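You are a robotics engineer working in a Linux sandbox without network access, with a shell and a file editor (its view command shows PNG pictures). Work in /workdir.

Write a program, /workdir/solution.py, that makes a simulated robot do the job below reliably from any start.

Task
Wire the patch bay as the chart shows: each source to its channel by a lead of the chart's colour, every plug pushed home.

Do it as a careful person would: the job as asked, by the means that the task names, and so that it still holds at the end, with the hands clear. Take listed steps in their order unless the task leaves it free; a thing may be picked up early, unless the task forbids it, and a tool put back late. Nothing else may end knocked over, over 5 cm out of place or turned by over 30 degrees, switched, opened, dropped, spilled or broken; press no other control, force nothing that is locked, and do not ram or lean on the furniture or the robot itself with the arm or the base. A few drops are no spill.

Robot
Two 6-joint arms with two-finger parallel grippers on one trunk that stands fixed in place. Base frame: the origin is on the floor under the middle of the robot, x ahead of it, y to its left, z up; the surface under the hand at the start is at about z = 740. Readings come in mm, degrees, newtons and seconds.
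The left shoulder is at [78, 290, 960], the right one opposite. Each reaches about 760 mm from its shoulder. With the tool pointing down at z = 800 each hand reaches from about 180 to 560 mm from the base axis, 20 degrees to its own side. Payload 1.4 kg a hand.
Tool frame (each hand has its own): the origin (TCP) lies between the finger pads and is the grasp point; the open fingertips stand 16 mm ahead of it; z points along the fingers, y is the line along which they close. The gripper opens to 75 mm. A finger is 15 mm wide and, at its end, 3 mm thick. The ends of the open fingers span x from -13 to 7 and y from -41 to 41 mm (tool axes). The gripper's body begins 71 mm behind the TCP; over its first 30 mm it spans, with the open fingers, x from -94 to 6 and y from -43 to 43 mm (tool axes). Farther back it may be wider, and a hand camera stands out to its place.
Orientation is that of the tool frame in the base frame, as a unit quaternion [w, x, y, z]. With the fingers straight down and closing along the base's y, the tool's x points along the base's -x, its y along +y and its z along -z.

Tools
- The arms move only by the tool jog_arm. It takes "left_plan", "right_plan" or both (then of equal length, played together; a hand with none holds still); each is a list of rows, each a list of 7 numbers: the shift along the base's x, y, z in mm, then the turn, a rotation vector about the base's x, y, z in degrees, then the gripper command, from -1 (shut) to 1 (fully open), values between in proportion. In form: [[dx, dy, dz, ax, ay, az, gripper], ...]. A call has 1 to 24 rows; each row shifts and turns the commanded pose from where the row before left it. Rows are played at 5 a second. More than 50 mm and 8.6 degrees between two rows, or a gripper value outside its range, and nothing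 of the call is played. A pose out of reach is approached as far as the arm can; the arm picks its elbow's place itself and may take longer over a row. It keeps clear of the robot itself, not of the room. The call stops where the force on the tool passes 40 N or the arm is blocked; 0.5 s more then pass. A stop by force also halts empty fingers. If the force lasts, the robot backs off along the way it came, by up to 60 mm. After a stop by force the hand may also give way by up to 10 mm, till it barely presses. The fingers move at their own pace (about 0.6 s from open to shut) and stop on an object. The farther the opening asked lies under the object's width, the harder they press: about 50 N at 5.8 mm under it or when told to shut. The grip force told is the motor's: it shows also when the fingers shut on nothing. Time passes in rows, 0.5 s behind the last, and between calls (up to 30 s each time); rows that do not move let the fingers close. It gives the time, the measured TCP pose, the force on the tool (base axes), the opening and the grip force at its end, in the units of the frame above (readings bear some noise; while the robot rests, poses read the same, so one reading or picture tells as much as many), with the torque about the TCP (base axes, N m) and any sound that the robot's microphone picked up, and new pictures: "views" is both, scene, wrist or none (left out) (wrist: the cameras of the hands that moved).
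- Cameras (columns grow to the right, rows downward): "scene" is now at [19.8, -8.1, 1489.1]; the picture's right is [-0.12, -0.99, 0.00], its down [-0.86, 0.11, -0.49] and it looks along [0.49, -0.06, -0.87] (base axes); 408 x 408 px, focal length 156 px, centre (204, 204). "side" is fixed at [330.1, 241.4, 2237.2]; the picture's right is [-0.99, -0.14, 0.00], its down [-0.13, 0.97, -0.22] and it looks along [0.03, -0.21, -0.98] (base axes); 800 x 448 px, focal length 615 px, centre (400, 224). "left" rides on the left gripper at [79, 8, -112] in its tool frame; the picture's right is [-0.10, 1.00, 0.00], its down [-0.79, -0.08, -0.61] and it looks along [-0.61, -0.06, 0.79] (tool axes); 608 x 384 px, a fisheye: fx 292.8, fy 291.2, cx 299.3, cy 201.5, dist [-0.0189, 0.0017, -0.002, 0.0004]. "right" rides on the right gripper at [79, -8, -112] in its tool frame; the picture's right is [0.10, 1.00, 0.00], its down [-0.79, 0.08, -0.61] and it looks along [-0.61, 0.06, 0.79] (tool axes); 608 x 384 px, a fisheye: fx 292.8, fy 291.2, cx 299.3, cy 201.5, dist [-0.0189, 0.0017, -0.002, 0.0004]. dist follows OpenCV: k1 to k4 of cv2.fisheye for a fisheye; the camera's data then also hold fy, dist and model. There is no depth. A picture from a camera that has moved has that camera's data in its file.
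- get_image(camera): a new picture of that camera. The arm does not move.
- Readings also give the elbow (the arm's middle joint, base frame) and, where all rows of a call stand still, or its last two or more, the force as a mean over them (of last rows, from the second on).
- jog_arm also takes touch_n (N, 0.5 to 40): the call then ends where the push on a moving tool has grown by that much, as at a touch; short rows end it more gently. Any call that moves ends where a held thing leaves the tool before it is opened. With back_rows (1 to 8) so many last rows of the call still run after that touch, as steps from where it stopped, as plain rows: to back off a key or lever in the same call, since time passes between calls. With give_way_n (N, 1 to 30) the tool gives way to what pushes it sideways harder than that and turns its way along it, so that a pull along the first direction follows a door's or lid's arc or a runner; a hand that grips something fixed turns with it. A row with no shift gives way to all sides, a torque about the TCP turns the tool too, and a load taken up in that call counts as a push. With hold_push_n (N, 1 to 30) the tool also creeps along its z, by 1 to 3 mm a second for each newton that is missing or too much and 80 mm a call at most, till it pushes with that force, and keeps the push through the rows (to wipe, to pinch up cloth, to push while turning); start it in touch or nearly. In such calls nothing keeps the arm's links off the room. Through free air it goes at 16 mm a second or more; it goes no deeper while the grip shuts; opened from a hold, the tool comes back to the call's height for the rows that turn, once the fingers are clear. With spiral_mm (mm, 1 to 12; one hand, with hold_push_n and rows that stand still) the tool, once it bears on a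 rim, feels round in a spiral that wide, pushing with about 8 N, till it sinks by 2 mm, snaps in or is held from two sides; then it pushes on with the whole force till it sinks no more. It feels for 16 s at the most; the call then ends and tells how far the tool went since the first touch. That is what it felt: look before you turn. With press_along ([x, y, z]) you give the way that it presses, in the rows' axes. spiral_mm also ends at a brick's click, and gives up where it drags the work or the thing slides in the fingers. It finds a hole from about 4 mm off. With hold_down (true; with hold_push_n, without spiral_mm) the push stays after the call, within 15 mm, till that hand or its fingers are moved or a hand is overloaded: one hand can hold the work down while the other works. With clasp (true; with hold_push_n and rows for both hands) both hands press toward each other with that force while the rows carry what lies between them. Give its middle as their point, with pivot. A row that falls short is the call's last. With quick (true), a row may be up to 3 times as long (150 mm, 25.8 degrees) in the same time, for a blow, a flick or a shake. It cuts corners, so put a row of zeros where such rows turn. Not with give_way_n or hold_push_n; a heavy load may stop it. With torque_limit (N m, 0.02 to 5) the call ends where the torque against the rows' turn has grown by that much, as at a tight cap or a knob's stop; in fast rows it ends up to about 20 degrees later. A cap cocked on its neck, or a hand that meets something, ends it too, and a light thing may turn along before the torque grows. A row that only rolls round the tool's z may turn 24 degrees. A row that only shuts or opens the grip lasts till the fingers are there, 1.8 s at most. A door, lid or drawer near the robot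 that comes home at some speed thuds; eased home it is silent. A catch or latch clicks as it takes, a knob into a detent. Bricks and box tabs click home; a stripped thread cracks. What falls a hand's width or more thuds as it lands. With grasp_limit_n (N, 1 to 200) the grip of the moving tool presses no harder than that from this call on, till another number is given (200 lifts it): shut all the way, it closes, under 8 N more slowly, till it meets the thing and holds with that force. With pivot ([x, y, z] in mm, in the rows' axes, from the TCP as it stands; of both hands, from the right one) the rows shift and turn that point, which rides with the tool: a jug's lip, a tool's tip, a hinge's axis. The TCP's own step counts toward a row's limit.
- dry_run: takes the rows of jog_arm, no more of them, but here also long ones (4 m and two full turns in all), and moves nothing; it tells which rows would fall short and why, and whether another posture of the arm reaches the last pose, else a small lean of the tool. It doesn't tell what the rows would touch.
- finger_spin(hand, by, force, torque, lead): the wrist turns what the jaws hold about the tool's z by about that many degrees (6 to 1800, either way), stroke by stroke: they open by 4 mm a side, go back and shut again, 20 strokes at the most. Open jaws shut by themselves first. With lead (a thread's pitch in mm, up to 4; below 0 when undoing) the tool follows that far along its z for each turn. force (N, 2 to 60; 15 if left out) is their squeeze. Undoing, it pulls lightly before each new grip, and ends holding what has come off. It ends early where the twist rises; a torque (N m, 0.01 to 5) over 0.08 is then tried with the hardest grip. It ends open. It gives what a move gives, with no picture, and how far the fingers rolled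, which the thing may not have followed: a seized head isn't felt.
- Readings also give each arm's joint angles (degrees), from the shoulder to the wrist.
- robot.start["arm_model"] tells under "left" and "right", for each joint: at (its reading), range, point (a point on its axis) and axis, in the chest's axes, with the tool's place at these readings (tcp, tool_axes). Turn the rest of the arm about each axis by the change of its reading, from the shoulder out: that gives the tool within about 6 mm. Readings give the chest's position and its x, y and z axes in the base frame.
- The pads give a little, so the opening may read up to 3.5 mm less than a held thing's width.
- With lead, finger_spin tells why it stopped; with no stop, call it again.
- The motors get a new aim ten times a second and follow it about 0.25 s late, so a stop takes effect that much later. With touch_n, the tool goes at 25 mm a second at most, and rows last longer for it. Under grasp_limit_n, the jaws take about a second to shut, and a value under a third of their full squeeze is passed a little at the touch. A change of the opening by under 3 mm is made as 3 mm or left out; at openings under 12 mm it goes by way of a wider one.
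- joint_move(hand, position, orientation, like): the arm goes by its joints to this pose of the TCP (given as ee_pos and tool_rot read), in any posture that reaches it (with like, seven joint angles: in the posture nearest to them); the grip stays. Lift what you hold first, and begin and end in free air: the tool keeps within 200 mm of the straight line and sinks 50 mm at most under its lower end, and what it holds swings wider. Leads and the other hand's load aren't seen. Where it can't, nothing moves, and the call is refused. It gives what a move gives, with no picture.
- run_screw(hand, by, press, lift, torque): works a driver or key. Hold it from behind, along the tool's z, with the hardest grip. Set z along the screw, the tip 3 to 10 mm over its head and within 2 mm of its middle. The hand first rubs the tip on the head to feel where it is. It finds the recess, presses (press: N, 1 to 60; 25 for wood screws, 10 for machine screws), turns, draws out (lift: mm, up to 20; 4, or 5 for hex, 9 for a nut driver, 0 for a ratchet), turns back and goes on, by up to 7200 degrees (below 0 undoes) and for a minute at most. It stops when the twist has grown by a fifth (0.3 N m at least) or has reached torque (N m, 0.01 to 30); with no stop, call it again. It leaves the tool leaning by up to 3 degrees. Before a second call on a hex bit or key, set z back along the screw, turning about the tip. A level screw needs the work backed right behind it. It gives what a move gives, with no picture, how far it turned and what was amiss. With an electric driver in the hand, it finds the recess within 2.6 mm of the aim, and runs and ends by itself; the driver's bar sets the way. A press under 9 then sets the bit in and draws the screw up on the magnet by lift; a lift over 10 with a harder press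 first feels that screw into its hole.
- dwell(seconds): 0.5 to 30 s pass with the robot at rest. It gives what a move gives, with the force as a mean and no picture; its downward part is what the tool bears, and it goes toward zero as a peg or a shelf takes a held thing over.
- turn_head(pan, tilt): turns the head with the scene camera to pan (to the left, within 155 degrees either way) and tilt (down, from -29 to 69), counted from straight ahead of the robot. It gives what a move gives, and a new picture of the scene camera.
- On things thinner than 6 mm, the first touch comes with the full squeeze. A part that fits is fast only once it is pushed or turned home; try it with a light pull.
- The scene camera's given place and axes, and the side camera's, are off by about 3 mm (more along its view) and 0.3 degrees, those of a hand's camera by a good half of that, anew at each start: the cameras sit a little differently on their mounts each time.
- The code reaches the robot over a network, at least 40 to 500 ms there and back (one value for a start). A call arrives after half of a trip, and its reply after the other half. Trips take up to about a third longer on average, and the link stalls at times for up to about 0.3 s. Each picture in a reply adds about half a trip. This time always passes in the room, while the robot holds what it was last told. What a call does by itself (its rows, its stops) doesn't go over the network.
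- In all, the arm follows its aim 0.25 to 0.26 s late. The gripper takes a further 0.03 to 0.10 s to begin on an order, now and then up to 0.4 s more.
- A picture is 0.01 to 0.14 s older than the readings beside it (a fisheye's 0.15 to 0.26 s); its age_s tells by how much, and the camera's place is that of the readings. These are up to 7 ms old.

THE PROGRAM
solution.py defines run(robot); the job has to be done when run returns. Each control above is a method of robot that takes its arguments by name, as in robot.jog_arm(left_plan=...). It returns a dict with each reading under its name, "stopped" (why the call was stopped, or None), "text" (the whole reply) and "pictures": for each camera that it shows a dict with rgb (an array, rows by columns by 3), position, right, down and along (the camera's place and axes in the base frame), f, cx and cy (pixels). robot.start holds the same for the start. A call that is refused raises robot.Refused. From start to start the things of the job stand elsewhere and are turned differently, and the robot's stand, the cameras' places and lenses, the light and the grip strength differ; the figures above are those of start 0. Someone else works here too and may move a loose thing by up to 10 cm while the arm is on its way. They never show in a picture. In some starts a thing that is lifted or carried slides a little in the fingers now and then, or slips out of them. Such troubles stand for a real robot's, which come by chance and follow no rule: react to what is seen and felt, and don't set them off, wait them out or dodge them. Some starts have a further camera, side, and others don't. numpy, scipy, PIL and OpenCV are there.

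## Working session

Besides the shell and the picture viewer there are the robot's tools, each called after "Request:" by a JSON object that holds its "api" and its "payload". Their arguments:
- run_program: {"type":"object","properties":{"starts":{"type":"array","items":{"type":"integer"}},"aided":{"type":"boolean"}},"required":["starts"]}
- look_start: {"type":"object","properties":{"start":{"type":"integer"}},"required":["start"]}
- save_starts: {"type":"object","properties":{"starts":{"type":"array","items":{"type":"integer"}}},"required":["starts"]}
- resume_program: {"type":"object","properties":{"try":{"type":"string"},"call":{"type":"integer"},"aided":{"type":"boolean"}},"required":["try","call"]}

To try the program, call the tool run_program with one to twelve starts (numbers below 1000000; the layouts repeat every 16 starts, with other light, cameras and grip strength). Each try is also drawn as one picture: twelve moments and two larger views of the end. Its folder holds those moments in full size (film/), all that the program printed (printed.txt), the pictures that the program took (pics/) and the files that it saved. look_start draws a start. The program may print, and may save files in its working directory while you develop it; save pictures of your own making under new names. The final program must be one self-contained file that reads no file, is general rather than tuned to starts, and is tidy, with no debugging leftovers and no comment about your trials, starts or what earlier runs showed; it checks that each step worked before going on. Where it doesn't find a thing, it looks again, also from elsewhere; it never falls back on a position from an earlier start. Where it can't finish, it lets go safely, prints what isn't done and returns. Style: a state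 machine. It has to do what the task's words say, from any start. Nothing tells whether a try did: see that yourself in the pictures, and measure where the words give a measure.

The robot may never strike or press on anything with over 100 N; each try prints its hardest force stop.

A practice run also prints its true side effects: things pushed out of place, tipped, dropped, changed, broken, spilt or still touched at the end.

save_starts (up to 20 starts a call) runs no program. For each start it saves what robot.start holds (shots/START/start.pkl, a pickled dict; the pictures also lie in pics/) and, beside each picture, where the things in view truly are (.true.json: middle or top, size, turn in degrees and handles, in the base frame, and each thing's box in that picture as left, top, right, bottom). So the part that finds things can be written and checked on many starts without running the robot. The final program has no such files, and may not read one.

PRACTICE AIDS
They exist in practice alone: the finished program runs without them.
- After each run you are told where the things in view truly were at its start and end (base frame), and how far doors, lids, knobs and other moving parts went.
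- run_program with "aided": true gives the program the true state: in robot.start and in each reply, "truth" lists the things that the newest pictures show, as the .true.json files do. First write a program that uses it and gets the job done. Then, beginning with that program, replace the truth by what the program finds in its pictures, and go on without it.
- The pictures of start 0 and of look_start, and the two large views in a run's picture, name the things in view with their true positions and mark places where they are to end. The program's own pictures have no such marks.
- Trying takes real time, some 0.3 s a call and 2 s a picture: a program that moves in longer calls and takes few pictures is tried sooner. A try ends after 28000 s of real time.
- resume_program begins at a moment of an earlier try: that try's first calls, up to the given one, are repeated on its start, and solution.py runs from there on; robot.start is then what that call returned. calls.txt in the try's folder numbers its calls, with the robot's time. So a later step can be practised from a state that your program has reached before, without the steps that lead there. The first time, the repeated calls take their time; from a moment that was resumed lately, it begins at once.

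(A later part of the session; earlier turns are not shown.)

```bash
cd /workdir && ls && ls src work && wc -l src/*.py && cat src/a_base.py src/b_arm.py
```

```text
pics
runs
shots
solution.py
src
start0
work
src:
a_base.py
b_arm.py
c_plug.py
d_bay.py
e_table.py
f_chart.py
g_grip.py
h_cell.py
i_fitter.py

work:
a.png
b.png
c.png
cal0.pkl
cal11.pkl
cal6.pkl
caldata.pkl
dbg.py
dev.py
e1.py
e10.py
e11.py
e2.py
e3.py
e4.py
e4b.py
e5.py
e6.py
e7.py
e8.py
e9.py
explib.py
geo.py
kin.py
leads0.pkl
leads1.pkl
leads10.pkl
leads11.pkl
leads12.pkl
leads13.pkl
leads2.pkl
leads3.pkl
leads4.pkl
leads5.pkl
leads6.pkl
leads7.pkl
leads8.pkl
leads9.pkl
m.png
mk.py
mont.py
o0.png
o1.png
o2.png
o3.png
pics.py
t1.py
t10.py
t11.py
t12.py
t13.py
t14.py
t15.py
t16.py
t17.py
t18.py
t19.py
t2.py
t20.py
t21.py
t22.py
t23.py
t24.py
t25.py
t26.py
t27.py
t28.py
t29.py
t3.py
t4.py
t5.py
t6.py
t7.py
t8.py
t9.py
xlib.py
  181 src/a_base.py
  286 src/b_arm.py
  124 src/c_plug.py
  147 src/d_bay.py
  188 src/e_table.py
   48 src/f_chart.py
   84 src/g_grip.py
  151 src/h_cell.py
  220 src/i_fitter.py
 1429 total
import itertools

import cv2
import numpy as np
from scipy.optimize import least_squares, linear_sum_assignment
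from scipy.spatial.transform import Rotation

# ---------------------------------------------------------------------------
# Sizes of the things, in mm
# ---------------------------------------------------------------------------

TABLE_Z = 740.0
COLUMNS = 9
JACK_PITCH = 44.0
JACK_RING_RADIUS = 8.0
ROW_HEIGHTS = (70.0, 34.0)          # sources above, channels below
BAY_DEPTH, BAY_LENGTH, BAY_HEIGHT = 110.0, 428.0, 99.0
# Bay frame: origin at the foot of the front's middle, x into the bay, z up.
JACKS = np.array([[0.0, (COLUMNS // 2 - column) * JACK_PITCH, height]
                  for height in ROW_HEIGHTS for column in range(COLUMNS)])

PLUG_RADIUS = 7.0
PLUG_HALF = 17.0                    # half the length of the coloured body
PIN_LENGTH = 30.0
BOOT_LENGTH = 12.0
BOOT_RADII = (4.0, 2.8)
CORD_LENGTH = 270.0
COLOURS = ("red", "blue", "yellow")

UP = np.array([0.0, 0.0, 1.0])


# ---------------------------------------------------------------------------
# Geometry
# ---------------------------------------------------------------------------

def unit(v):
    v = np.asarray(v, float)
    return v / np.maximum(np.linalg.norm(v, axis=-1, keepdims=True), 1e-9)


def turn(vector):
    """Rotation matrix of a rotation vector in degrees."""
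    return cv2.Rodrigues(np.radians(np.asarray(vector, float)))[0]


def turn_vector(matrix):
    return np.degrees(Rotation.from_matrix(matrix).as_rotvec())


def heading(yaw):
    return np.array([np.cos(np.radians(yaw)), np.sin(np.radians(yaw)), 0.0])


def yaw_of(v):
    return float(np.degrees(np.arctan2(v[1], v[0])))


def wrap(angle):
    return (angle + 180.0) % 360.0 - 180.0


def attitude(yaw, tilt, roll=0.0):
    """Tool axes: fingers down, swung forward by tilt, leant right by roll, turned by yaw."""
    return turn([0, 0, yaw]) @ turn([roll, 0, 0]) @ turn([0, -tilt, 0]) @ np.diag([-1.0, 1.0, -1.0])


def angles_of(rotation):
    """The yaw, tilt and roll of an attitude."""
    yaw, roll, pitch = Rotation.from_matrix(rotation @ np.diag([-1.0, 1.0, -1.0])).as_euler("ZXY", degrees=True)
    return np.array([yaw, -pitch, roll])


class Frame:
    """A rigid pose: maps points of its own axes into those of its parent."""

    def __init__(self, origin, axes):
        self.origin, self.axes = np.array(origin, float), np.array(axes, float)

    def __call__(self, points):
        return np.asarray(points, float) @ self.axes.T + self.origin

    def __matmul__(self, other):
        return Frame(self(other.origin), self.axes @ other.axes)

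    @property
    def inverse(self):
        return Frame(-self.axes.T @ self.origin, self.axes.T)

    def nudged(self, shift, rotation=(0, 0, 0), about=None):
        """Turned about a point (the origin unless given) and shifted, both in the parent's axes."""
        about, step = self.origin if about is None else about, turn(rotation)
        return Frame(about + step @ (self.origin - about) + shift, step @ self.axes)


def sample(image, uv):
    """Bilinear samples of an image at any array of pixel positions."""
    flat = np.nan_to_num(uv.reshape(-1, 2), nan=-9.0).astype(np.float32)
    count = len(flat)
    flat = np.pad(flat, ((0, -count % 512), (0, 0))).reshape(-1, 512, 2)
    out = cv2.remap(image, flat, None, cv2.INTER_LINEAR, borderMode=cv2.BORDER_REPLICATE)
    return out.reshape((-1,) + image.shape[2:])[:count].reshape(uv.shape[:-1] + image.shape[2:])


class View:
    """A hand camera's picture and the camera's pose (axes: right, down, along)."""

    def __init__(self, picture, camera):
        self.rgb = np.asarray(picture["rgb"])
        self.focal = np.array([picture["f"], picture.get("fy", picture["f"])], float)
        self.centre = np.array([picture["cx"], picture["cy"]], float)
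        self.dist = np.array(picture["dist"], float)
        self.camera = camera
        self.layers = {}

    def placed(self, camera):
        """The same picture with another camera pose."""
        other = object.__new__(View)
        other.__dict__.update(self.__dict__, camera=camera)
        return other

    def mask_hand(self, mount, opening):
        """Note which pixels show the room: those inside the lens's circle and off the gripper."""
        height, width = self.rgb.shape[:2]
        grid = np.stack(np.meshgrid(np.arange(width), np.arange(height)), -1)
        clear = (np.linalg.norm((grid - self.centre) / self.focal, axis=-1) < 1.02).astype(np.uint8)
        half = opening / 2
        fingers = ((9, half + 5, 19), (-9, half + 5, 19), (9, half + 12, -15), (9, half + 25, -48), (-94, half + 25, -50))
        for part in (fingers, ((9, 46, -56), (9, 52, -110), (-94, 46, -56))):
            corners = self.placed(mount).project([(x, side * y, z) for side in (-1, 1) for x, y, z in part])
            cv2.fillConvexPoly(clear, cv2.convexHull(np.round(corners).astype(np.int32)), 0)
        self.layers["clear"] = clear.astype(np.float32)

    def _stretch(self, theta):
        t, k = theta * theta, self.dist
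        return 1 + t * (k[0] + t * (k[1] + t * (k[2] + t * k[3])))

    def project(self, points):
        local = (np.asarray(points, float) - self.camera.origin) @ self.camera.axes
        radius = np.maximum(np.hypot(local[..., 0], local[..., 1]), 1e-9)
        theta = np.minimum(np.arctan2(radius, local[..., 2]), 1.7)
        return self.centre + self.focal * local[..., :2] * (theta * self._stretch(theta) / radius)[..., None]

    def rays(self, uv):
        xy = (np.asarray(uv, float) - self.centre) / self.focal
        bent = np.maximum(np.linalg.norm(xy, axis=-1), 1e-9)
        theta = bent
        for _ in range(5):
            theta = bent / self._stretch(theta)
        local = np.concatenate([xy * (np.sin(theta) / bent)[..., None], np.cos(theta)[..., None]], -1)
        return local @ self.camera.axes.T

    def shows(self, uv, margin=3):
        """Which pixel positions lie in the picture and inside the lens's circle."""
        height, width = self.rgb.shape[:2]
        return ((uv[..., 0] > margin) & (uv[..., 0] < width - 1 - margin)
                & (uv[..., 1] > margin) & (uv[..., 1] < height - 1 - margin)
                & (np.linalg.norm((uv - self.centre) / self.focal, axis=-1) < 1.02))

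    def clear(self, uv):
        """Which pixel positions show the room rather than the gripper."""
        return self.shows(uv) & (sample(self.layers["clear"], uv) > 0.99)

    def layer(self, name):
        """Brightness, or how strongly each pixel has one of the leads' colours."""
        if name not in self.layers:
            smooth = cv2.GaussianBlur(self.rgb.astype(np.float32), (0, 0), 0.6)
            r, g, b = cv2.split(smooth)
            self.layers.update(
                grey=(r + g + b) / 3,
                red=(r - np.maximum(g, b)) / (r + g + 24),
                blue=(b - r) / (b + r + 24),
                yellow=(g - b) / (g + b + 24) - 1.5 * np.maximum((r - g) / (r + g + 24) - 0.2, 0))
        return self.layers[name]

    def chroma(self, colour):
        """A colour difference that is zero for greys; unlike a ratio, it keeps edges where they are."""
        if "chroma " + colour not in self.layers:
            r, g, b = cv2.split(cv2.GaussianBlur(self.rgb.astype(np.float32), (0, 0), 0.6))
            self.layers.update({"chroma red": r - g, "chroma blue": b - r, "chroma yellow": g - b})
        return self.layers["chroma " + colour]


# ---------------------------------------------------------------------------
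# Arms
# ---------------------------------------------------------------------------

class Setback(Exception):
    """A step did not work; the job looks again and plans anew."""


class Chain:
    """An arm's kinematics, from the model that the robot gives."""

    USED = [0, 1, 3, 4, 5, 6]       # of the seven angles in a reading, one never moves

    def __init__(self, start, hand):
        model = start["arm_model"][hand]
        chest = Frame(start["chest position"], np.array(start["chest axes"], float).T)
        self.zero = np.array(model["at"], float)[self.USED]
        self.low, self.high = np.array(model["range"], float)[self.USED].T
        self.points = chest(model["point"])[self.USED]
        self.hinges = unit(np.array(model["axis"], float)[self.USED] @ chest.axes.T)
        u, _, v = np.linalg.svd(chest.axes @ np.array(model["tool_axes"], float).T)
        self.tool = Frame(chest(model["tcp"]), u @ v)

    def links(self, joints):
        """The tool's pose, and each joint's point and axis."""
        rotation, shift = np.eye(3), np.zeros(3)
        points, hinges = np.empty((6, 3)), np.empty((6, 3))
        for i in range(6):
            points[i], hinges[i] = rotation @ self.points[i] + shift, rotation @ self.hinges[i]
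            step = turn(hinges[i] * (joints[i] - self.zero[i]))
            rotation, shift = step @ rotation, step @ (shift - points[i]) + points[i]
        return Frame(shift, rotation) @ self.tool, points, hinges

    def pose(self, joints):
        return self.links(joints)[0]

    def jacobian(self, joints, point=None):
        """Shift of a point on the tool (mm) and turn of the tool (degrees) per degree of each joint."""
        tool, points, hinges = self.links(joints)
        lever = (tool.origin if point is None else point) - points
        return np.vstack([np.radians(np.cross(hinges, lever).T), hinges.T])

    def solve(self, pose):
        """Joint angles, elbow up, for a tool pose; None if it is too far. Limits are not checked.

        The first joint swings the arm's plane, the next three bend in it, and the last two meet
        in the wrist, so the angles follow in closed form.
        """
        def swing(hinge, a, b):
            return np.degrees(np.arctan2(hinge @ np.cross(a, b), a @ b - (a @ hinge) * (b @ hinge)))

        p, h, change = self.points, self.hinges, pose @ self.tool.inverse
        wrist = p[5] + h[5] * ((p[4] - p[5]) @ h[5])
        goal = change(wrist)
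        first = swing(h[0], wrist - p[0], goal - p[0])
        back = turn(-first * h[0])
        rotation, goal = back @ change.axes, back @ (goal - p[0]) + p[0]
        last = rotation @ h[5]
        if abs(last @ h[1]) > 0.9995:
            return None
        sideways = unit(np.cross(last, h[1])) * np.sign(np.cross(h[5], h[1]) @ h[4])
        pitch = swing(h[1], h[4], sideways)
        level = turn(pitch * h[1])
        fifth = swing(h[4], h[5], level.T @ last)
        sixth = swing(h[5], h[4], (level @ turn(fifth * h[4])).T @ rotation @ h[4])
        upper, fore, reach = (v - h[1] * (v @ h[1]) for v in (
            p[2] - p[1], p[3] - p[2], goal - level @ (wrist - p[3]) - p[1]))
        cosine = (reach @ reach - upper @ upper - fore @ fore) / (2 * np.linalg.norm(upper) * np.linalg.norm(fore))
        if abs(cosine) > 1:
            return None
        bend = swing(h[1], upper, fore)
        third = np.sign(bend) * np.degrees(np.arccos(cosine)) - bend
        second = swing(h[1], upper + turn(third * h[1]) @ fore, reach)
        senses = np.sign(h[1:4] @ h[1])
        return wrap(self.zero + [first, *(senses * [second, third, pitch - second - third]), fifth, sixth])

    def polish(self, joints, pose):
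        """Joint angles that meet a pose exactly, from angles that nearly do."""
        for _ in range(2):
            tool = self.pose(joints)
            error = np.concatenate([pose.origin - tool.origin, turn_vector(pose.axes @ tool.axes.T)])
            joints = joints + np.linalg.lstsq(self.jacobian(joints), error, rcond=1e-4)[0]
        return joints


def gap(a, b):
    """Distance (mm) and angle (degrees) between two poses."""
    return np.linalg.norm(b.origin - a.origin), np.linalg.norm(turn_vector(b.axes @ a.axes.T))


class Arm:
    """One soft arm, steered in joint angles so that friction, backlash and give can be made up for."""

    STIFFNESS = np.array([80.0, 80.0, 80.0, 10.0, 10.0, 10.0])      # N m per radian
    FRICTION = np.array([0.48, 1.1, 0.88, 0.8, 0.64, 0.54])         # degrees that a moving joint lags
    BACKLASH = np.array([0.15, 0.1, 0.05, 0.55, 0.6, 1.4])          # degrees that a link trails its motor
    MARGINS = np.array([4.0, 4.0, 18.0, 4.0, 6.0, 4.0])             # degrees kept from the joints' limits
    LAST_ROOM = -2.5                                                # how far corrections may eat into them
    MOST_LAG = (186.0, 37.0)                                        # more counts as a blocked arm

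    def __init__(self, robot, hand):
        self.robot, self.hand, self.side = robot, hand, 1 if hand == "left" else -1
        self.chain = Chain(robot.start, hand)
        self.offsets = np.zeros(6)
        self.lags = np.array([-self.FRICTION, self.FRICTION])
        self.aim = self.reading = self.chain.polish(self.chain.zero, self.read_pose(robot.start))
        self.sense = np.zeros(6)
        self.opening = self.width = robot.start[hand + "_grip_width"]
        self.mount = None
        self.view = None
        self.gripped = None         # where a plug was meant to sit in the fingers, in the tool's frame
        self.held = None            # where it was last seen to sit

    # -- where the arm is

    def read_pose(self, reply):
        w, x, y, z = reply[self.hand + "_tool_rot"]
        return Frame(reply[self.hand + "_ee_pos"], Rotation.from_quat([x, y, z, w]).as_matrix())

    @property
    def joints(self):
        """The best guess of the true joint angles."""
        return self.reading + self.offsets - self.BACKLASH * np.tanh((self.aim - self.reading) / 0.3)

    @property
    def pose(self):
        return self.chain.pose(self.joints)

    def room(self, pose):
        """Degrees that all joints have to spare in a pose; below zero if it lies beyond the arm."""
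        joints = self.chain.solve(pose)
        if joints is None:
            return -90.0
        joints = joints - self.offsets
        return float(np.min(np.minimum(joints - self.chain.low, self.chain.high - joints) - self.MARGINS))

    def solve(self, pose, spare=0.0):
        """True joint angles for a pose, or None if it lies beyond the arm."""
        return self.chain.polish(self.chain.solve(pose), pose) if self.room(pose) > spare else None

    def radial(self, point):
        """The yaw in which the arm reaches a point without turning its wrist."""
        return yaw_of(point - self.chain.points[0])

    def skeleton(self, pose):
        """Points along the forearm, the hand and the camera's bracket in a pose."""
        _, (_, _, elbow, pitch, _, wrist), _ = self.chain.links(self.chain.solve(pose))
        ends = ((elbow, pitch), (pitch, wrist), (wrist, pose([-30, 0, -60])), (wrist, pose([79, 0, -112])))
        return np.vstack([np.linspace(a, b, 6) for a, b in ends])

    def way(self, direction):
        """Degrees of each joint per mm of straight travel."""
        return np.linalg.solve(self.chain.jacobian(self.joints), np.concatenate([unit(direction), np.zeros(3)]))

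    # -- talking to the robot

    def take(self, reply):
        read = self.read_pose(reply)
        self.reading = self.chain.polish(np.array(reply[self.hand + "_joint angles"], float)[Chain.USED], read)
        self.width = reply[self.hand + "_grip_width"]
        if reply["stopped"]:
            self.aim = self.reading
        picture = reply["pictures"].get(self.hand)
        if picture is not None:
            if self.mount is None:
                u, _, v = np.linalg.svd(np.array([picture[k] for k in ("right", "down", "along")], float).T)
                self.mount = read.inverse @ Frame(picture["position"], u @ v)
            self.view = View(picture, self.pose @ self.mount)
            self.view.mask_hand(self.mount, self.width)

    def play(self, aims, rest=1, look=False, opening=None):
        """Send the motors through these aims, one a row, and wait `rest` rows."""
        if opening is not None:
            self.opening = opening
        grip = float(np.clip(self.opening / 37.5 - 1, -1, 1))
        rows, here = [], self.chain.pose(self.aim)
        for aim in aims:
            distance, angle = gap(here, self.chain.pose(aim))
            for share in np.linspace(0, 1, int(max(distance / 44, angle / 7.5)) + 2)[1:]:
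                there = self.chain.pose(self.aim + share * (aim - self.aim))
                rows.append([*map(float, there.origin - here.origin),
                             *map(float, turn_vector(there.axes @ here.axes.T)), grip])
                here = there
            self.aim = aim
        rows += [[0.0] * 6 + [grip]] * (rest + look)
        calls = -(-len(rows) // 24)
        for call in range(calls):
            options = {"views": "wrist"} if look and call == calls - 1 else {}
            part = rows[call * len(rows) // calls:(call + 1) * len(rows) // calls]
            reply = self.robot.jog_arm(**{self.hand + "_plan": part}, **options)
            self.take(reply)
            if reply["stopped"]:
                raise Setback(f"the {self.hand} arm: {reply['stopped']}")

    def look(self):
        self.play([], rest=0, look=True)
        return self.view

    def grip(self, opening, look=False):
        self.play([], rest=4, look=look, opening=opening)

    # -- moving

    def paced(self, path, speed):
        """Joint angles along a path, one set a row, easing in and out."""
        poses = [self.chain.pose(joints) for joints in path]
        costs = [max(distance / speed, angle / min(7.0, speed / 4), np.abs(b - a).max() / 9)
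                 for (distance, angle), a, b in zip(map(gap, poses, poses[1:]), path, path[1:])]
        marks = np.concatenate([[0], np.cumsum(costs)])
        count = int(np.ceil(marks[-1])) + 2
        paces = np.minimum(np.minimum(np.arange(1, count + 1) / 2, (np.arange(count, 0, -1) / 3) ** 1.5), 1)
        stations = np.cumsum(paces) / paces.sum() * marks[-1]
        return np.array([np.interp(stations, marks, column) for column in np.transpose(path)]).T

    def aims_for(self, targets):
        """Motor aims that bring the links to these true angles against friction and backlash."""
        aims, here = [], self.joints
        for target in targets:
            moving = np.abs(target - here) > 0.04
            self.sense = np.where(moving, np.sign(target - here), self.sense)
            here = np.where(moving, target, here)
            lag = np.where(self.sense > 0, self.lags[1], self.lags[0]) * np.abs(self.sense)
            aims.append(target - self.offsets + self.sense * self.BACKLASH + lag)
        return aims

    def line(self, start, end):
        """Joint angles along a straight line, leaving out what is beyond reach on the way."""
        first, last = angles_of(start.axes), angles_of(end.axes)
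        count = int(max(np.linalg.norm(end.origin - start.origin) / 25, np.abs(last - first).max() / 8)) + 1
        poses = [Frame(start.origin + share * (end.origin - start.origin), attitude(*(first + share * (last - first))))
                 for share in np.linspace(0, 1, count + 1)[1:]]
        return [self.solve(pose, self.LAST_ROOM) for pose in poses if self.room(pose) > self.LAST_ROOM]

    def move(self, *poses, speed=40.0, **options):
        """Go in straight lines through poses; only the last one has to be within reach."""
        if self.room(poses[-1]) < self.LAST_ROOM:
            raise Setback(f"the {self.hand} arm can't reach {np.round(poses[-1].origin)}")
        path = [self.joints]
        for start, end in zip((self.pose,) + poses, poses):
            path += self.line(start, end)
        self.play(self.aims_for(self.paced(path, speed)), **options)

    def settle(self, pose, direction, run=8.0, **options):
        """Come to a pose exactly, by a run-up in which every joint already turns as it will next."""
        target = self.solve(pose, self.LAST_ROOM)
        if target is None:
            raise Setback(f"the {self.hand} arm can't reach {np.round(pose.origin)}")
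        way = np.linalg.solve(self.chain.jacobian(target), np.concatenate([unit(direction), np.zeros(3)]))
        sense = np.where(way < 0, -1.0, 1.0)
        back = target - run * way - sense * (0.1 + 0.3 * self.FRICTION + 0.3 * self.BACKLASH)
        there = list(self.paced([self.joints, back], 25.0)[1:])
        ahead = [back + share * (target - back) for share in (0.0, 0.35, 0.65, 0.85, 0.95, 1.0)]
        self.play(self.aims_for(there + ahead), **options)
        lag = self.aim - self.reading
        fair = np.abs(lag - sense * self.FRICTION) < 1.2 * self.FRICTION
        self.lags[(sense[fair] > 0).astype(int), np.flatnonzero(fair)] = lag[fair]

    def press(self, force, point, advance=0.0, wiggle=0.0, rows=4, **options):
        """Bear with a pure force on a point of the tool, expecting it to yield by `advance` mm.

        With a wiggle, the tool then circles about that point by so many degrees, which frees a canted pin.
        """
        way = self.way(force)
        give = np.degrees(np.degrees(self.chain.jacobian(self.joints, point)[:3]).T @ force / 1000 / self.STIFFNESS)
        give += advance * way + np.where(way > 0, self.lags[1], self.lags[0]) * min(advance, 1.0)
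        here = self.chain.pose(self.reading)
        for _ in range(40):
            aim = self.reading + give
            if (np.all(np.array(gap(here, self.chain.pose(aim))) < self.MOST_LAG)
                    and np.all((aim > self.chain.low + 1) & (aim < self.chain.high - 1))):
                break
            give *= 0.97
        aims = list(np.linspace(self.aim, self.reading + give, rows + 1)[1:])
        if wiggle:
            across = unit(np.cross(UP, force))
            turns = np.hstack([np.zeros((2, 3)), wiggle * np.array([across, np.cross(unit(force), across)])])
            swings = np.linalg.solve(self.chain.jacobian(self.joints, point), turns.T)
            aims += [aims[-1] + size * swings @ heading(45 * row)[:2] for row, size in enumerate([0.5] + [1] * 8 + [0.5, 0])]
        self.play(aims, **options)

    def relax(self, **options):
        """Stop bearing on anything."""
        for rows in (5, 1):
            self.play(np.linspace(self.aim, self.reading, rows + 1)[1:], **(options if rows == 1 else {"rest": 0}))
```

```bash
cd /workdir && cat src/c_plug.py src/d_bay.py
```

```text
# ---------------------------------------------------------------------------
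# Plugs: outline fit
# ---------------------------------------------------------------------------

def outline(eye, centre, axis, ends, radii, count):
    """Closed outline, as seen from eye, of cones given by arrays of centres and axes.

    Gives the points and, for each, how far round it lies from the side facing the eye.
    """
    offset = eye - centre
    level = np.sum(offset * axis, -1, keepdims=True)
    across = offset - level * axis
    distance = np.maximum(np.linalg.norm(across, axis=-1, keepdims=True), max(radii) + 0.5)
    near = unit(across)
    side = np.cross(axis, near)
    limb = np.arccos(np.mean(radii) / distance)
    arc = np.linspace(1, -1, count + 2)[1:-1]
    run = np.linspace(0, 1, count)
    rear = np.where(level < ends[0], np.pi - arc * (np.pi - limb), arc * limb)
    front = np.where(level > ends[1], np.pi + arc * (np.pi - limb), -arc * limb)
    angle = np.concatenate([rear, -limb + 0 * run, front, limb + 0 * run], -1)
    share = np.concatenate([0 * run, run, 0 * run + 1, run[::-1]])
    station = ends[0] + share * (ends[1] - ends[0])
    radius = radii[0] + share * (radii[1] - radii[0])
    spokes = np.cos(angle)[..., None] * near[..., None, :] + np.sin(angle)[..., None] * side[..., None, :]
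    return centre[..., None, :] + station[:, None] * axis[..., None, :] + radius[:, None] * spokes, angle


def outward(uv):
    """Outward normals of closed pixel outlines."""
    tangent = np.roll(uv, -1, -2) - np.roll(uv, 1, -2)
    normal = unit(np.stack([tangent[..., 1], -tangent[..., 0]], -1))
    sense = np.sum(normal * (uv - uv.mean(-2, keepdims=True)), (-1, -2), keepdims=True)
    return normal * np.sign(sense)


def plug_edges(view, centre, axis, count):
    """Pixels, normals and weights of the outlines of a plug's body and of its black boot."""
    half, radius = PLUG_HALF - 0.5, PLUG_RADIUS - 0.2       # the body's edges are rounded, and its colour fades there
    body, angle = outline(view.camera.origin, centre, axis, (-half, half), (radius, radius), count)
    boot, _ = outline(view.camera.origin, centre, axis, (-PLUG_HALF - BOOT_LENGTH, -PLUG_HALF),
                      BOOT_RADII[::-1], count // 2)
    body, boot = view.project(body), view.project(boot)
    behind = np.sum((view.camera.origin - centre) * axis, -1, keepdims=True) < 0
    body_weight = 1.0 * (np.cos(angle) > -0.7)
    boot_weight = behind * np.repeat([0.0, 0.7, 1.0, 0.7], count // 2)
    return (np.concatenate([body, boot], -2), np.concatenate([outward(body), outward(boot)], -2),
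            np.concatenate([body_weight, boot_weight], -1))


def edge_strength(view, colour, uv, normal, count, reach):
    """How well the plug's colour ends at the pixels of the body's outline and begins at those of the boot's."""
    step = (sample(view.chroma(colour), uv - reach * normal) - sample(view.chroma(colour), uv + reach * normal)) / 80
    return np.maximum(np.where(np.arange(uv.shape[-2]) < 4 * count, step, -step), 0)


class Plug:
    """A plug's body centre and the direction of its pin."""

    def __init__(self, colour, centre, axis, quality=0.0):
        self.colour, self.centre, self.axis, self.quality = colour, np.array(centre, float), unit(axis), quality

    @property
    def tip(self):
        return self.centre + (PLUG_HALF + PIN_LENGTH) * self.axis

    @property
    def boot(self):
        return self.centre - (PLUG_HALF + BOOT_LENGTH) * self.axis

    @property
    def yaw(self):
        return yaw_of(self.axis)

    def gap(self, other):
        return float(np.linalg.norm(self.centre - other.centre))

    def moved(self, frame):
        return Plug(self.colour, frame(self.centre), frame.axes @ self.axis, self.quality)


def fit_plug(view, guess, across, spread, search=None):
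    """Fit a plug's outline to the picture.

    The five unknowns are shifts along the axis, along `across` and square to both (mm), and
    swings of the axis toward those two (degrees). `spread` is how far each may plausibly be
    from the guess; `search` gives, for each, the values to try first.
    """
    colour = guess.colour
    side = unit(across - np.dot(across, guess.axis) * guess.axis)
    frame = np.array([guess.axis, side, np.cross(guess.axis, side)])
    spread = np.array(spread, float)

    def pose(x):
        return guess.centre + x[..., :3] @ frame, unit(guess.axis + np.radians(x[..., 3:]) @ frame[1:])

    def refine(x):
        count, quality = 14, 0.0
        for reach in (3.0, 2.0, 1.5, 1.5, 1.25):
            uv, normal, weight = plug_edges(view, *pose(x + np.vstack([np.zeros(5), 0.1 * np.eye(5)])), count)
            slope = (np.sum((uv[1:] - uv[0]) * normal[0], -1) / 0.1).T
            offsets = np.arange(-reach, reach + 0.01, 0.25)
            strength = edge_strength(view, colour, uv[0] + offsets[:, None, None] * normal[0], normal[0], count, 1.0)
            peak = strength.max(0)
            crest = np.maximum(strength - 0.75 * peak, 0) + 1e-9
            error = offsets @ crest / crest.sum(0)
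            usable = weight[0] * view.shows(uv[0])
            trust = usable * np.minimum(peak / 0.2, 1) / (1 + (error / (0.5 * reach)) ** 2) / 0.5 ** 2
            hessian = slope.T @ (slope * trust[:, None]) + np.diag(spread ** -2)
            x = x + np.linalg.solve(hessian, slope.T @ (trust * error) - x / spread ** 2)
            quality = np.sum(usable * np.minimum(peak / 0.15, 1) * np.exp(-error ** 2)) / weight[0].sum()
        return quality - 0.005 * np.sum((x / spread) ** 2), quality, x

    starts = np.zeros((1, 5))
    if search is not None:
        trials = np.array(list(itertools.product(*search)), float)
        uv, normal, weight = plug_edges(view, *pose(trials), 6)
        strength = np.sqrt(edge_strength(view, colour, uv, normal, 6, 2.0))
        score = np.sum(weight * strength, -1) / weight.sum(-1) - 0.003 * np.sum((trials / spread) ** 2, -1)
        starts = trials[np.argsort(-score)[:3]]
    _, quality, best = max(map(refine, starts), key=lambda result: result[0])
    return Plug(colour, *pose(best), quality)


# ---------------------------------------------------------------------------
# The patch bay
# ---------------------------------------------------------------------------

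class Panel:
    """The look of the bay's front, by which the bay's pose is found in a picture.

    At first it is a drawing of the jacks; later it is put together from pictures, so that the
    labels serve as well when the jacks are filled.
    """

    LEFT, TOP = 212, 98             # bay coordinates of the first pixel; a pixel is 1 mm
    SHAPE = (92, 425)

    def __init__(self):
        points = self.grid(0, 0)
        distance = np.linalg.norm(points[:, :, None] - JACKS, axis=-1).min(-1)
        self.texture = np.clip((distance - JACK_RING_RADIUS) / 2 + 0.5, 0, 1).astype(np.float32)
        self.patches = [(int(self.TOP - z) - 11, int(self.LEFT - y) - 13, 23, 27) for _, y, z in JACKS]

    def grid(self, rows, columns, step=1):
        """Bay coordinates of the texture's pixels and of so many more all round."""
        y, z = np.meshgrid(self.LEFT - np.arange(-columns, self.SHAPE[1] + columns, step),
                           self.TOP - np.arange(-rows, self.SHAPE[0] + rows, step))
        return np.stack([0.0 * y, y, z], -1)

    def learn(self, sightings):
        """Make the texture from views and the bay's pose in each, preferring the closest."""
        total, weights = 0.0, 1e-12
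        for view, bay in sightings:
            points = bay(self.grid(0, 0))
            uv, ray = view.project(points), points - view.camera.origin
            weight = view.clear(uv) * (100 * (ray @ bay.axes[:, 0]) / np.sum(ray * ray, -1)) ** 6
            shade = sample(view.layer("grey"), uv)
            total, weights = total + weight * shade / np.median(shade[weight > 0]), weights + weight
        self.texture = (total / weights).astype(np.float32)
        self.patches = self.patches[:len(JACKS)] + [
            (row, int(self.LEFT - y) + start, 13, 21)
            for y in JACKS[:COLUMNS, 1] for row in (3, 77) for start in (-20, 0)]

    def search(self, view, guess, depths, yaws, rolls, reach):
        """Coarse poses of the bay, best first, within reach (up and sideways, mm) of those tried."""
        def detail(image):
            image = np.log(np.maximum(image, 0) + 0.15 * np.median(image) + 1e-3)
            return np.clip(cv2.GaussianBlur(image, (0, 0), 1.2) - cv2.GaussianBlur(image, (0, 0), 4), -0.3, 0.3)

        template, points, found = detail(self.texture[::3, ::3].copy()), self.grid(*reach, step=3), []
        for depth, yaw, roll in itertools.product(depths, yaws, rolls):
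            bay = guess.nudged(depth * guess.axes[:, 0], guess.axes @ [roll, 0, yaw])
            image = detail(sample(view.layer("grey"), view.project(bay(points))))
            _, score, _, (column, row) = cv2.minMaxLoc(cv2.matchTemplate(image, template, cv2.TM_CCOEFF_NORMED))
            found.append((score, bay.nudged(bay.axes @ [0, reach[1] - 3 * column, reach[0] - 3 * row])))
        return [bay for _, bay in sorted(found, key=lambda item: -item[0])]

    def matches(self, view, bay, reach):
        """The patches' middles in the bay's frame, the pixels where they show, and their numbers."""
        uv = view.project(bay(self.grid(reach, reach)))
        image, clear = sample(view.layer("grey"), uv), view.clear(uv)
        points, seen, numbers = [], [], []
        for number, (row, column, height, width) in enumerate(self.patches):
            score = cv2.matchTemplate(image[row:row + height + 2 * reach, column:column + width + 2 * reach],
                                      self.texture[row:row + height, column:column + width], cv2.TM_CCOEFF_NORMED)
            _, best, _, (x, y) = cv2.minMaxLoc(score)
            if best < 0.8 or min(x, y) == 0 or max(x, y) == 2 * reach:
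                continue
            if not clear[row + y:row + y + height, column + x:column + x + width].all():
                continue
            fine = [(a - c) / min(2 * (a - 2 * b + c), -1e-6) for a, b, c in (score[y, x - 1:x + 2], score[y - 1:y + 2, x])]
            point = np.array([0.0, self.LEFT - column - (width - 1) / 2, self.TOP - row - (height - 1) / 2])
            points.append(point)
            seen.append(point - [0, x + fine[0] - reach, y + fine[1] - reach])
            numbers.append(number)
        return np.reshape(points, (-1, 3)), view.project(bay(np.reshape(seen, (-1, 3)))), np.array(numbers, int)

    def fit(self, view, guess):
        """The bay's pose near a guess, and the numbers of the patches that agree with it."""
        bay, agreeing = guess, np.zeros(0, int)
        for reach, scale in ((9, 2.0), (5, 0.7), (3, 0.35)):
            points, uv, numbers = self.matches(view, bay, reach)
            if len(points) < 5:
                return guess, np.zeros(0, int)
            for widening in (4, 2, 1, 1):
                steps = [bay.nudged(x[:3], x[3:]) for x in np.vstack([np.zeros(6), 0.05 * np.eye(6)])]
                pixels = np.array([view.project(step(points)) for step in steps])
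                error, slope = uv - pixels[0], (pixels[1:] - pixels[0]).reshape(6, -1).T / 0.05
                trust = np.repeat(1 / (1 + np.sum(error ** 2, -1) / (scale * widening) ** 2), 2) / 0.3 ** 2
                drift = np.concatenate([guess.origin - bay.origin, turn_vector(guess.axes @ bay.axes.T)])
                prior = np.repeat([15.0, 2.0], 3) ** -2
                x = np.linalg.solve(slope.T @ (slope * trust[:, None]) + np.diag(prior),
                                    slope.T @ (trust * error.ravel()) + prior * drift)
                bay = bay.nudged(x[:3], x[3:])
            agreeing = numbers[np.linalg.norm(uv - view.project(bay(points)), axis=-1) < 0.9]
        return bay, agreeing

    def best_fit(self, view, guesses):
        return max((self.fit(view, guess) for guess in guesses), key=lambda result: len(result[1]))

    def locate(self, view, guess):
        """The bay's pose in a picture, also if it has been pushed aside; None if it doesn't show."""
        bay, agreeing = self.best_fit(view, [guess] + self.search(view, guess, (-12, 0, 12), (-3, 0, 3), (-2, 0, 2), (18, 24))[:2])
        if len(agreeing) < 16:
            wider = self.search(view, guess, range(-105, 106, 15), range(-15, 16, 5), (-2, 0, 2), (24, 135))
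            bay, agreeing = self.best_fit(view, [bay] + wider[:6])
        shifted = [bay.nudged(columns * JACK_PITCH * bay.axes[:, 1]) for columns in (0, -1, 1, -2, 2)]
        bay, agreeing = self.best_fit(view, shifted)
        return bay if len(agreeing) >= 10 else None


def jack_plug(bay, jack, colour, depth=PIN_LENGTH):
    """A plug in line with a jack, its tip so far in."""
    return Plug(colour, bay(JACKS[jack] + [depth - PIN_LENGTH - PLUG_HALF, 0, 0]), bay.axes[:, 0])


def jack_name(jack):
    return f"source {jack + 1}" if jack < COLUMNS else f"channel {jack - COLUMNS + 1}"


def upright(bay):
    """The nearest pose in which the bay stands on the table."""
    middle = bay([0, 0, 60])
    return Frame([middle[0], middle[1], TABLE_Z], turn([0, 0, yaw_of(bay.axes[:, 1]) - 90]))


def calibrate(arms, sightings, bay):
    """Set the arms' joint offsets so that all sightings (arm, joints, bay seen from the tool) agree.

    Gives the bay's pose and how far the sightings still differ, in mm.
    """
    def unpack(x):
        return bay.nudged([x[0], x[1], 0], [0, 0, x[2]]), dict(zip(arms, x[3:].reshape(-1, 6)))

    def residuals(x):
        true, offsets = unpack(x)
        rows = [x[3:] / np.tile([1.0, 0.7, 0.7, 2.0, 2.0, 2.0], len(arms))]
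        for arm, joints, seen in sightings:
            error = true.inverse @ arm.chain.pose(joints + offsets[arm]) @ seen
            rows += [error([0, 0, 50]) / 3 - [0, 0, 50 / 3], turn_vector(error.axes) / 0.6]
        return np.concatenate(rows)

    result = least_squares(residuals, np.zeros(3 + 6 * len(arms)), loss="soft_l1", f_scale=2.0)
    bay, offsets = unpack(result.x)
    for arm in arms:
        arm.offsets = offsets[arm]
    misses = result.fun[6 * len(arms):].reshape(-1, 6)[:, :3] * 3
    return bay, np.linalg.norm(misses, axis=1)
```

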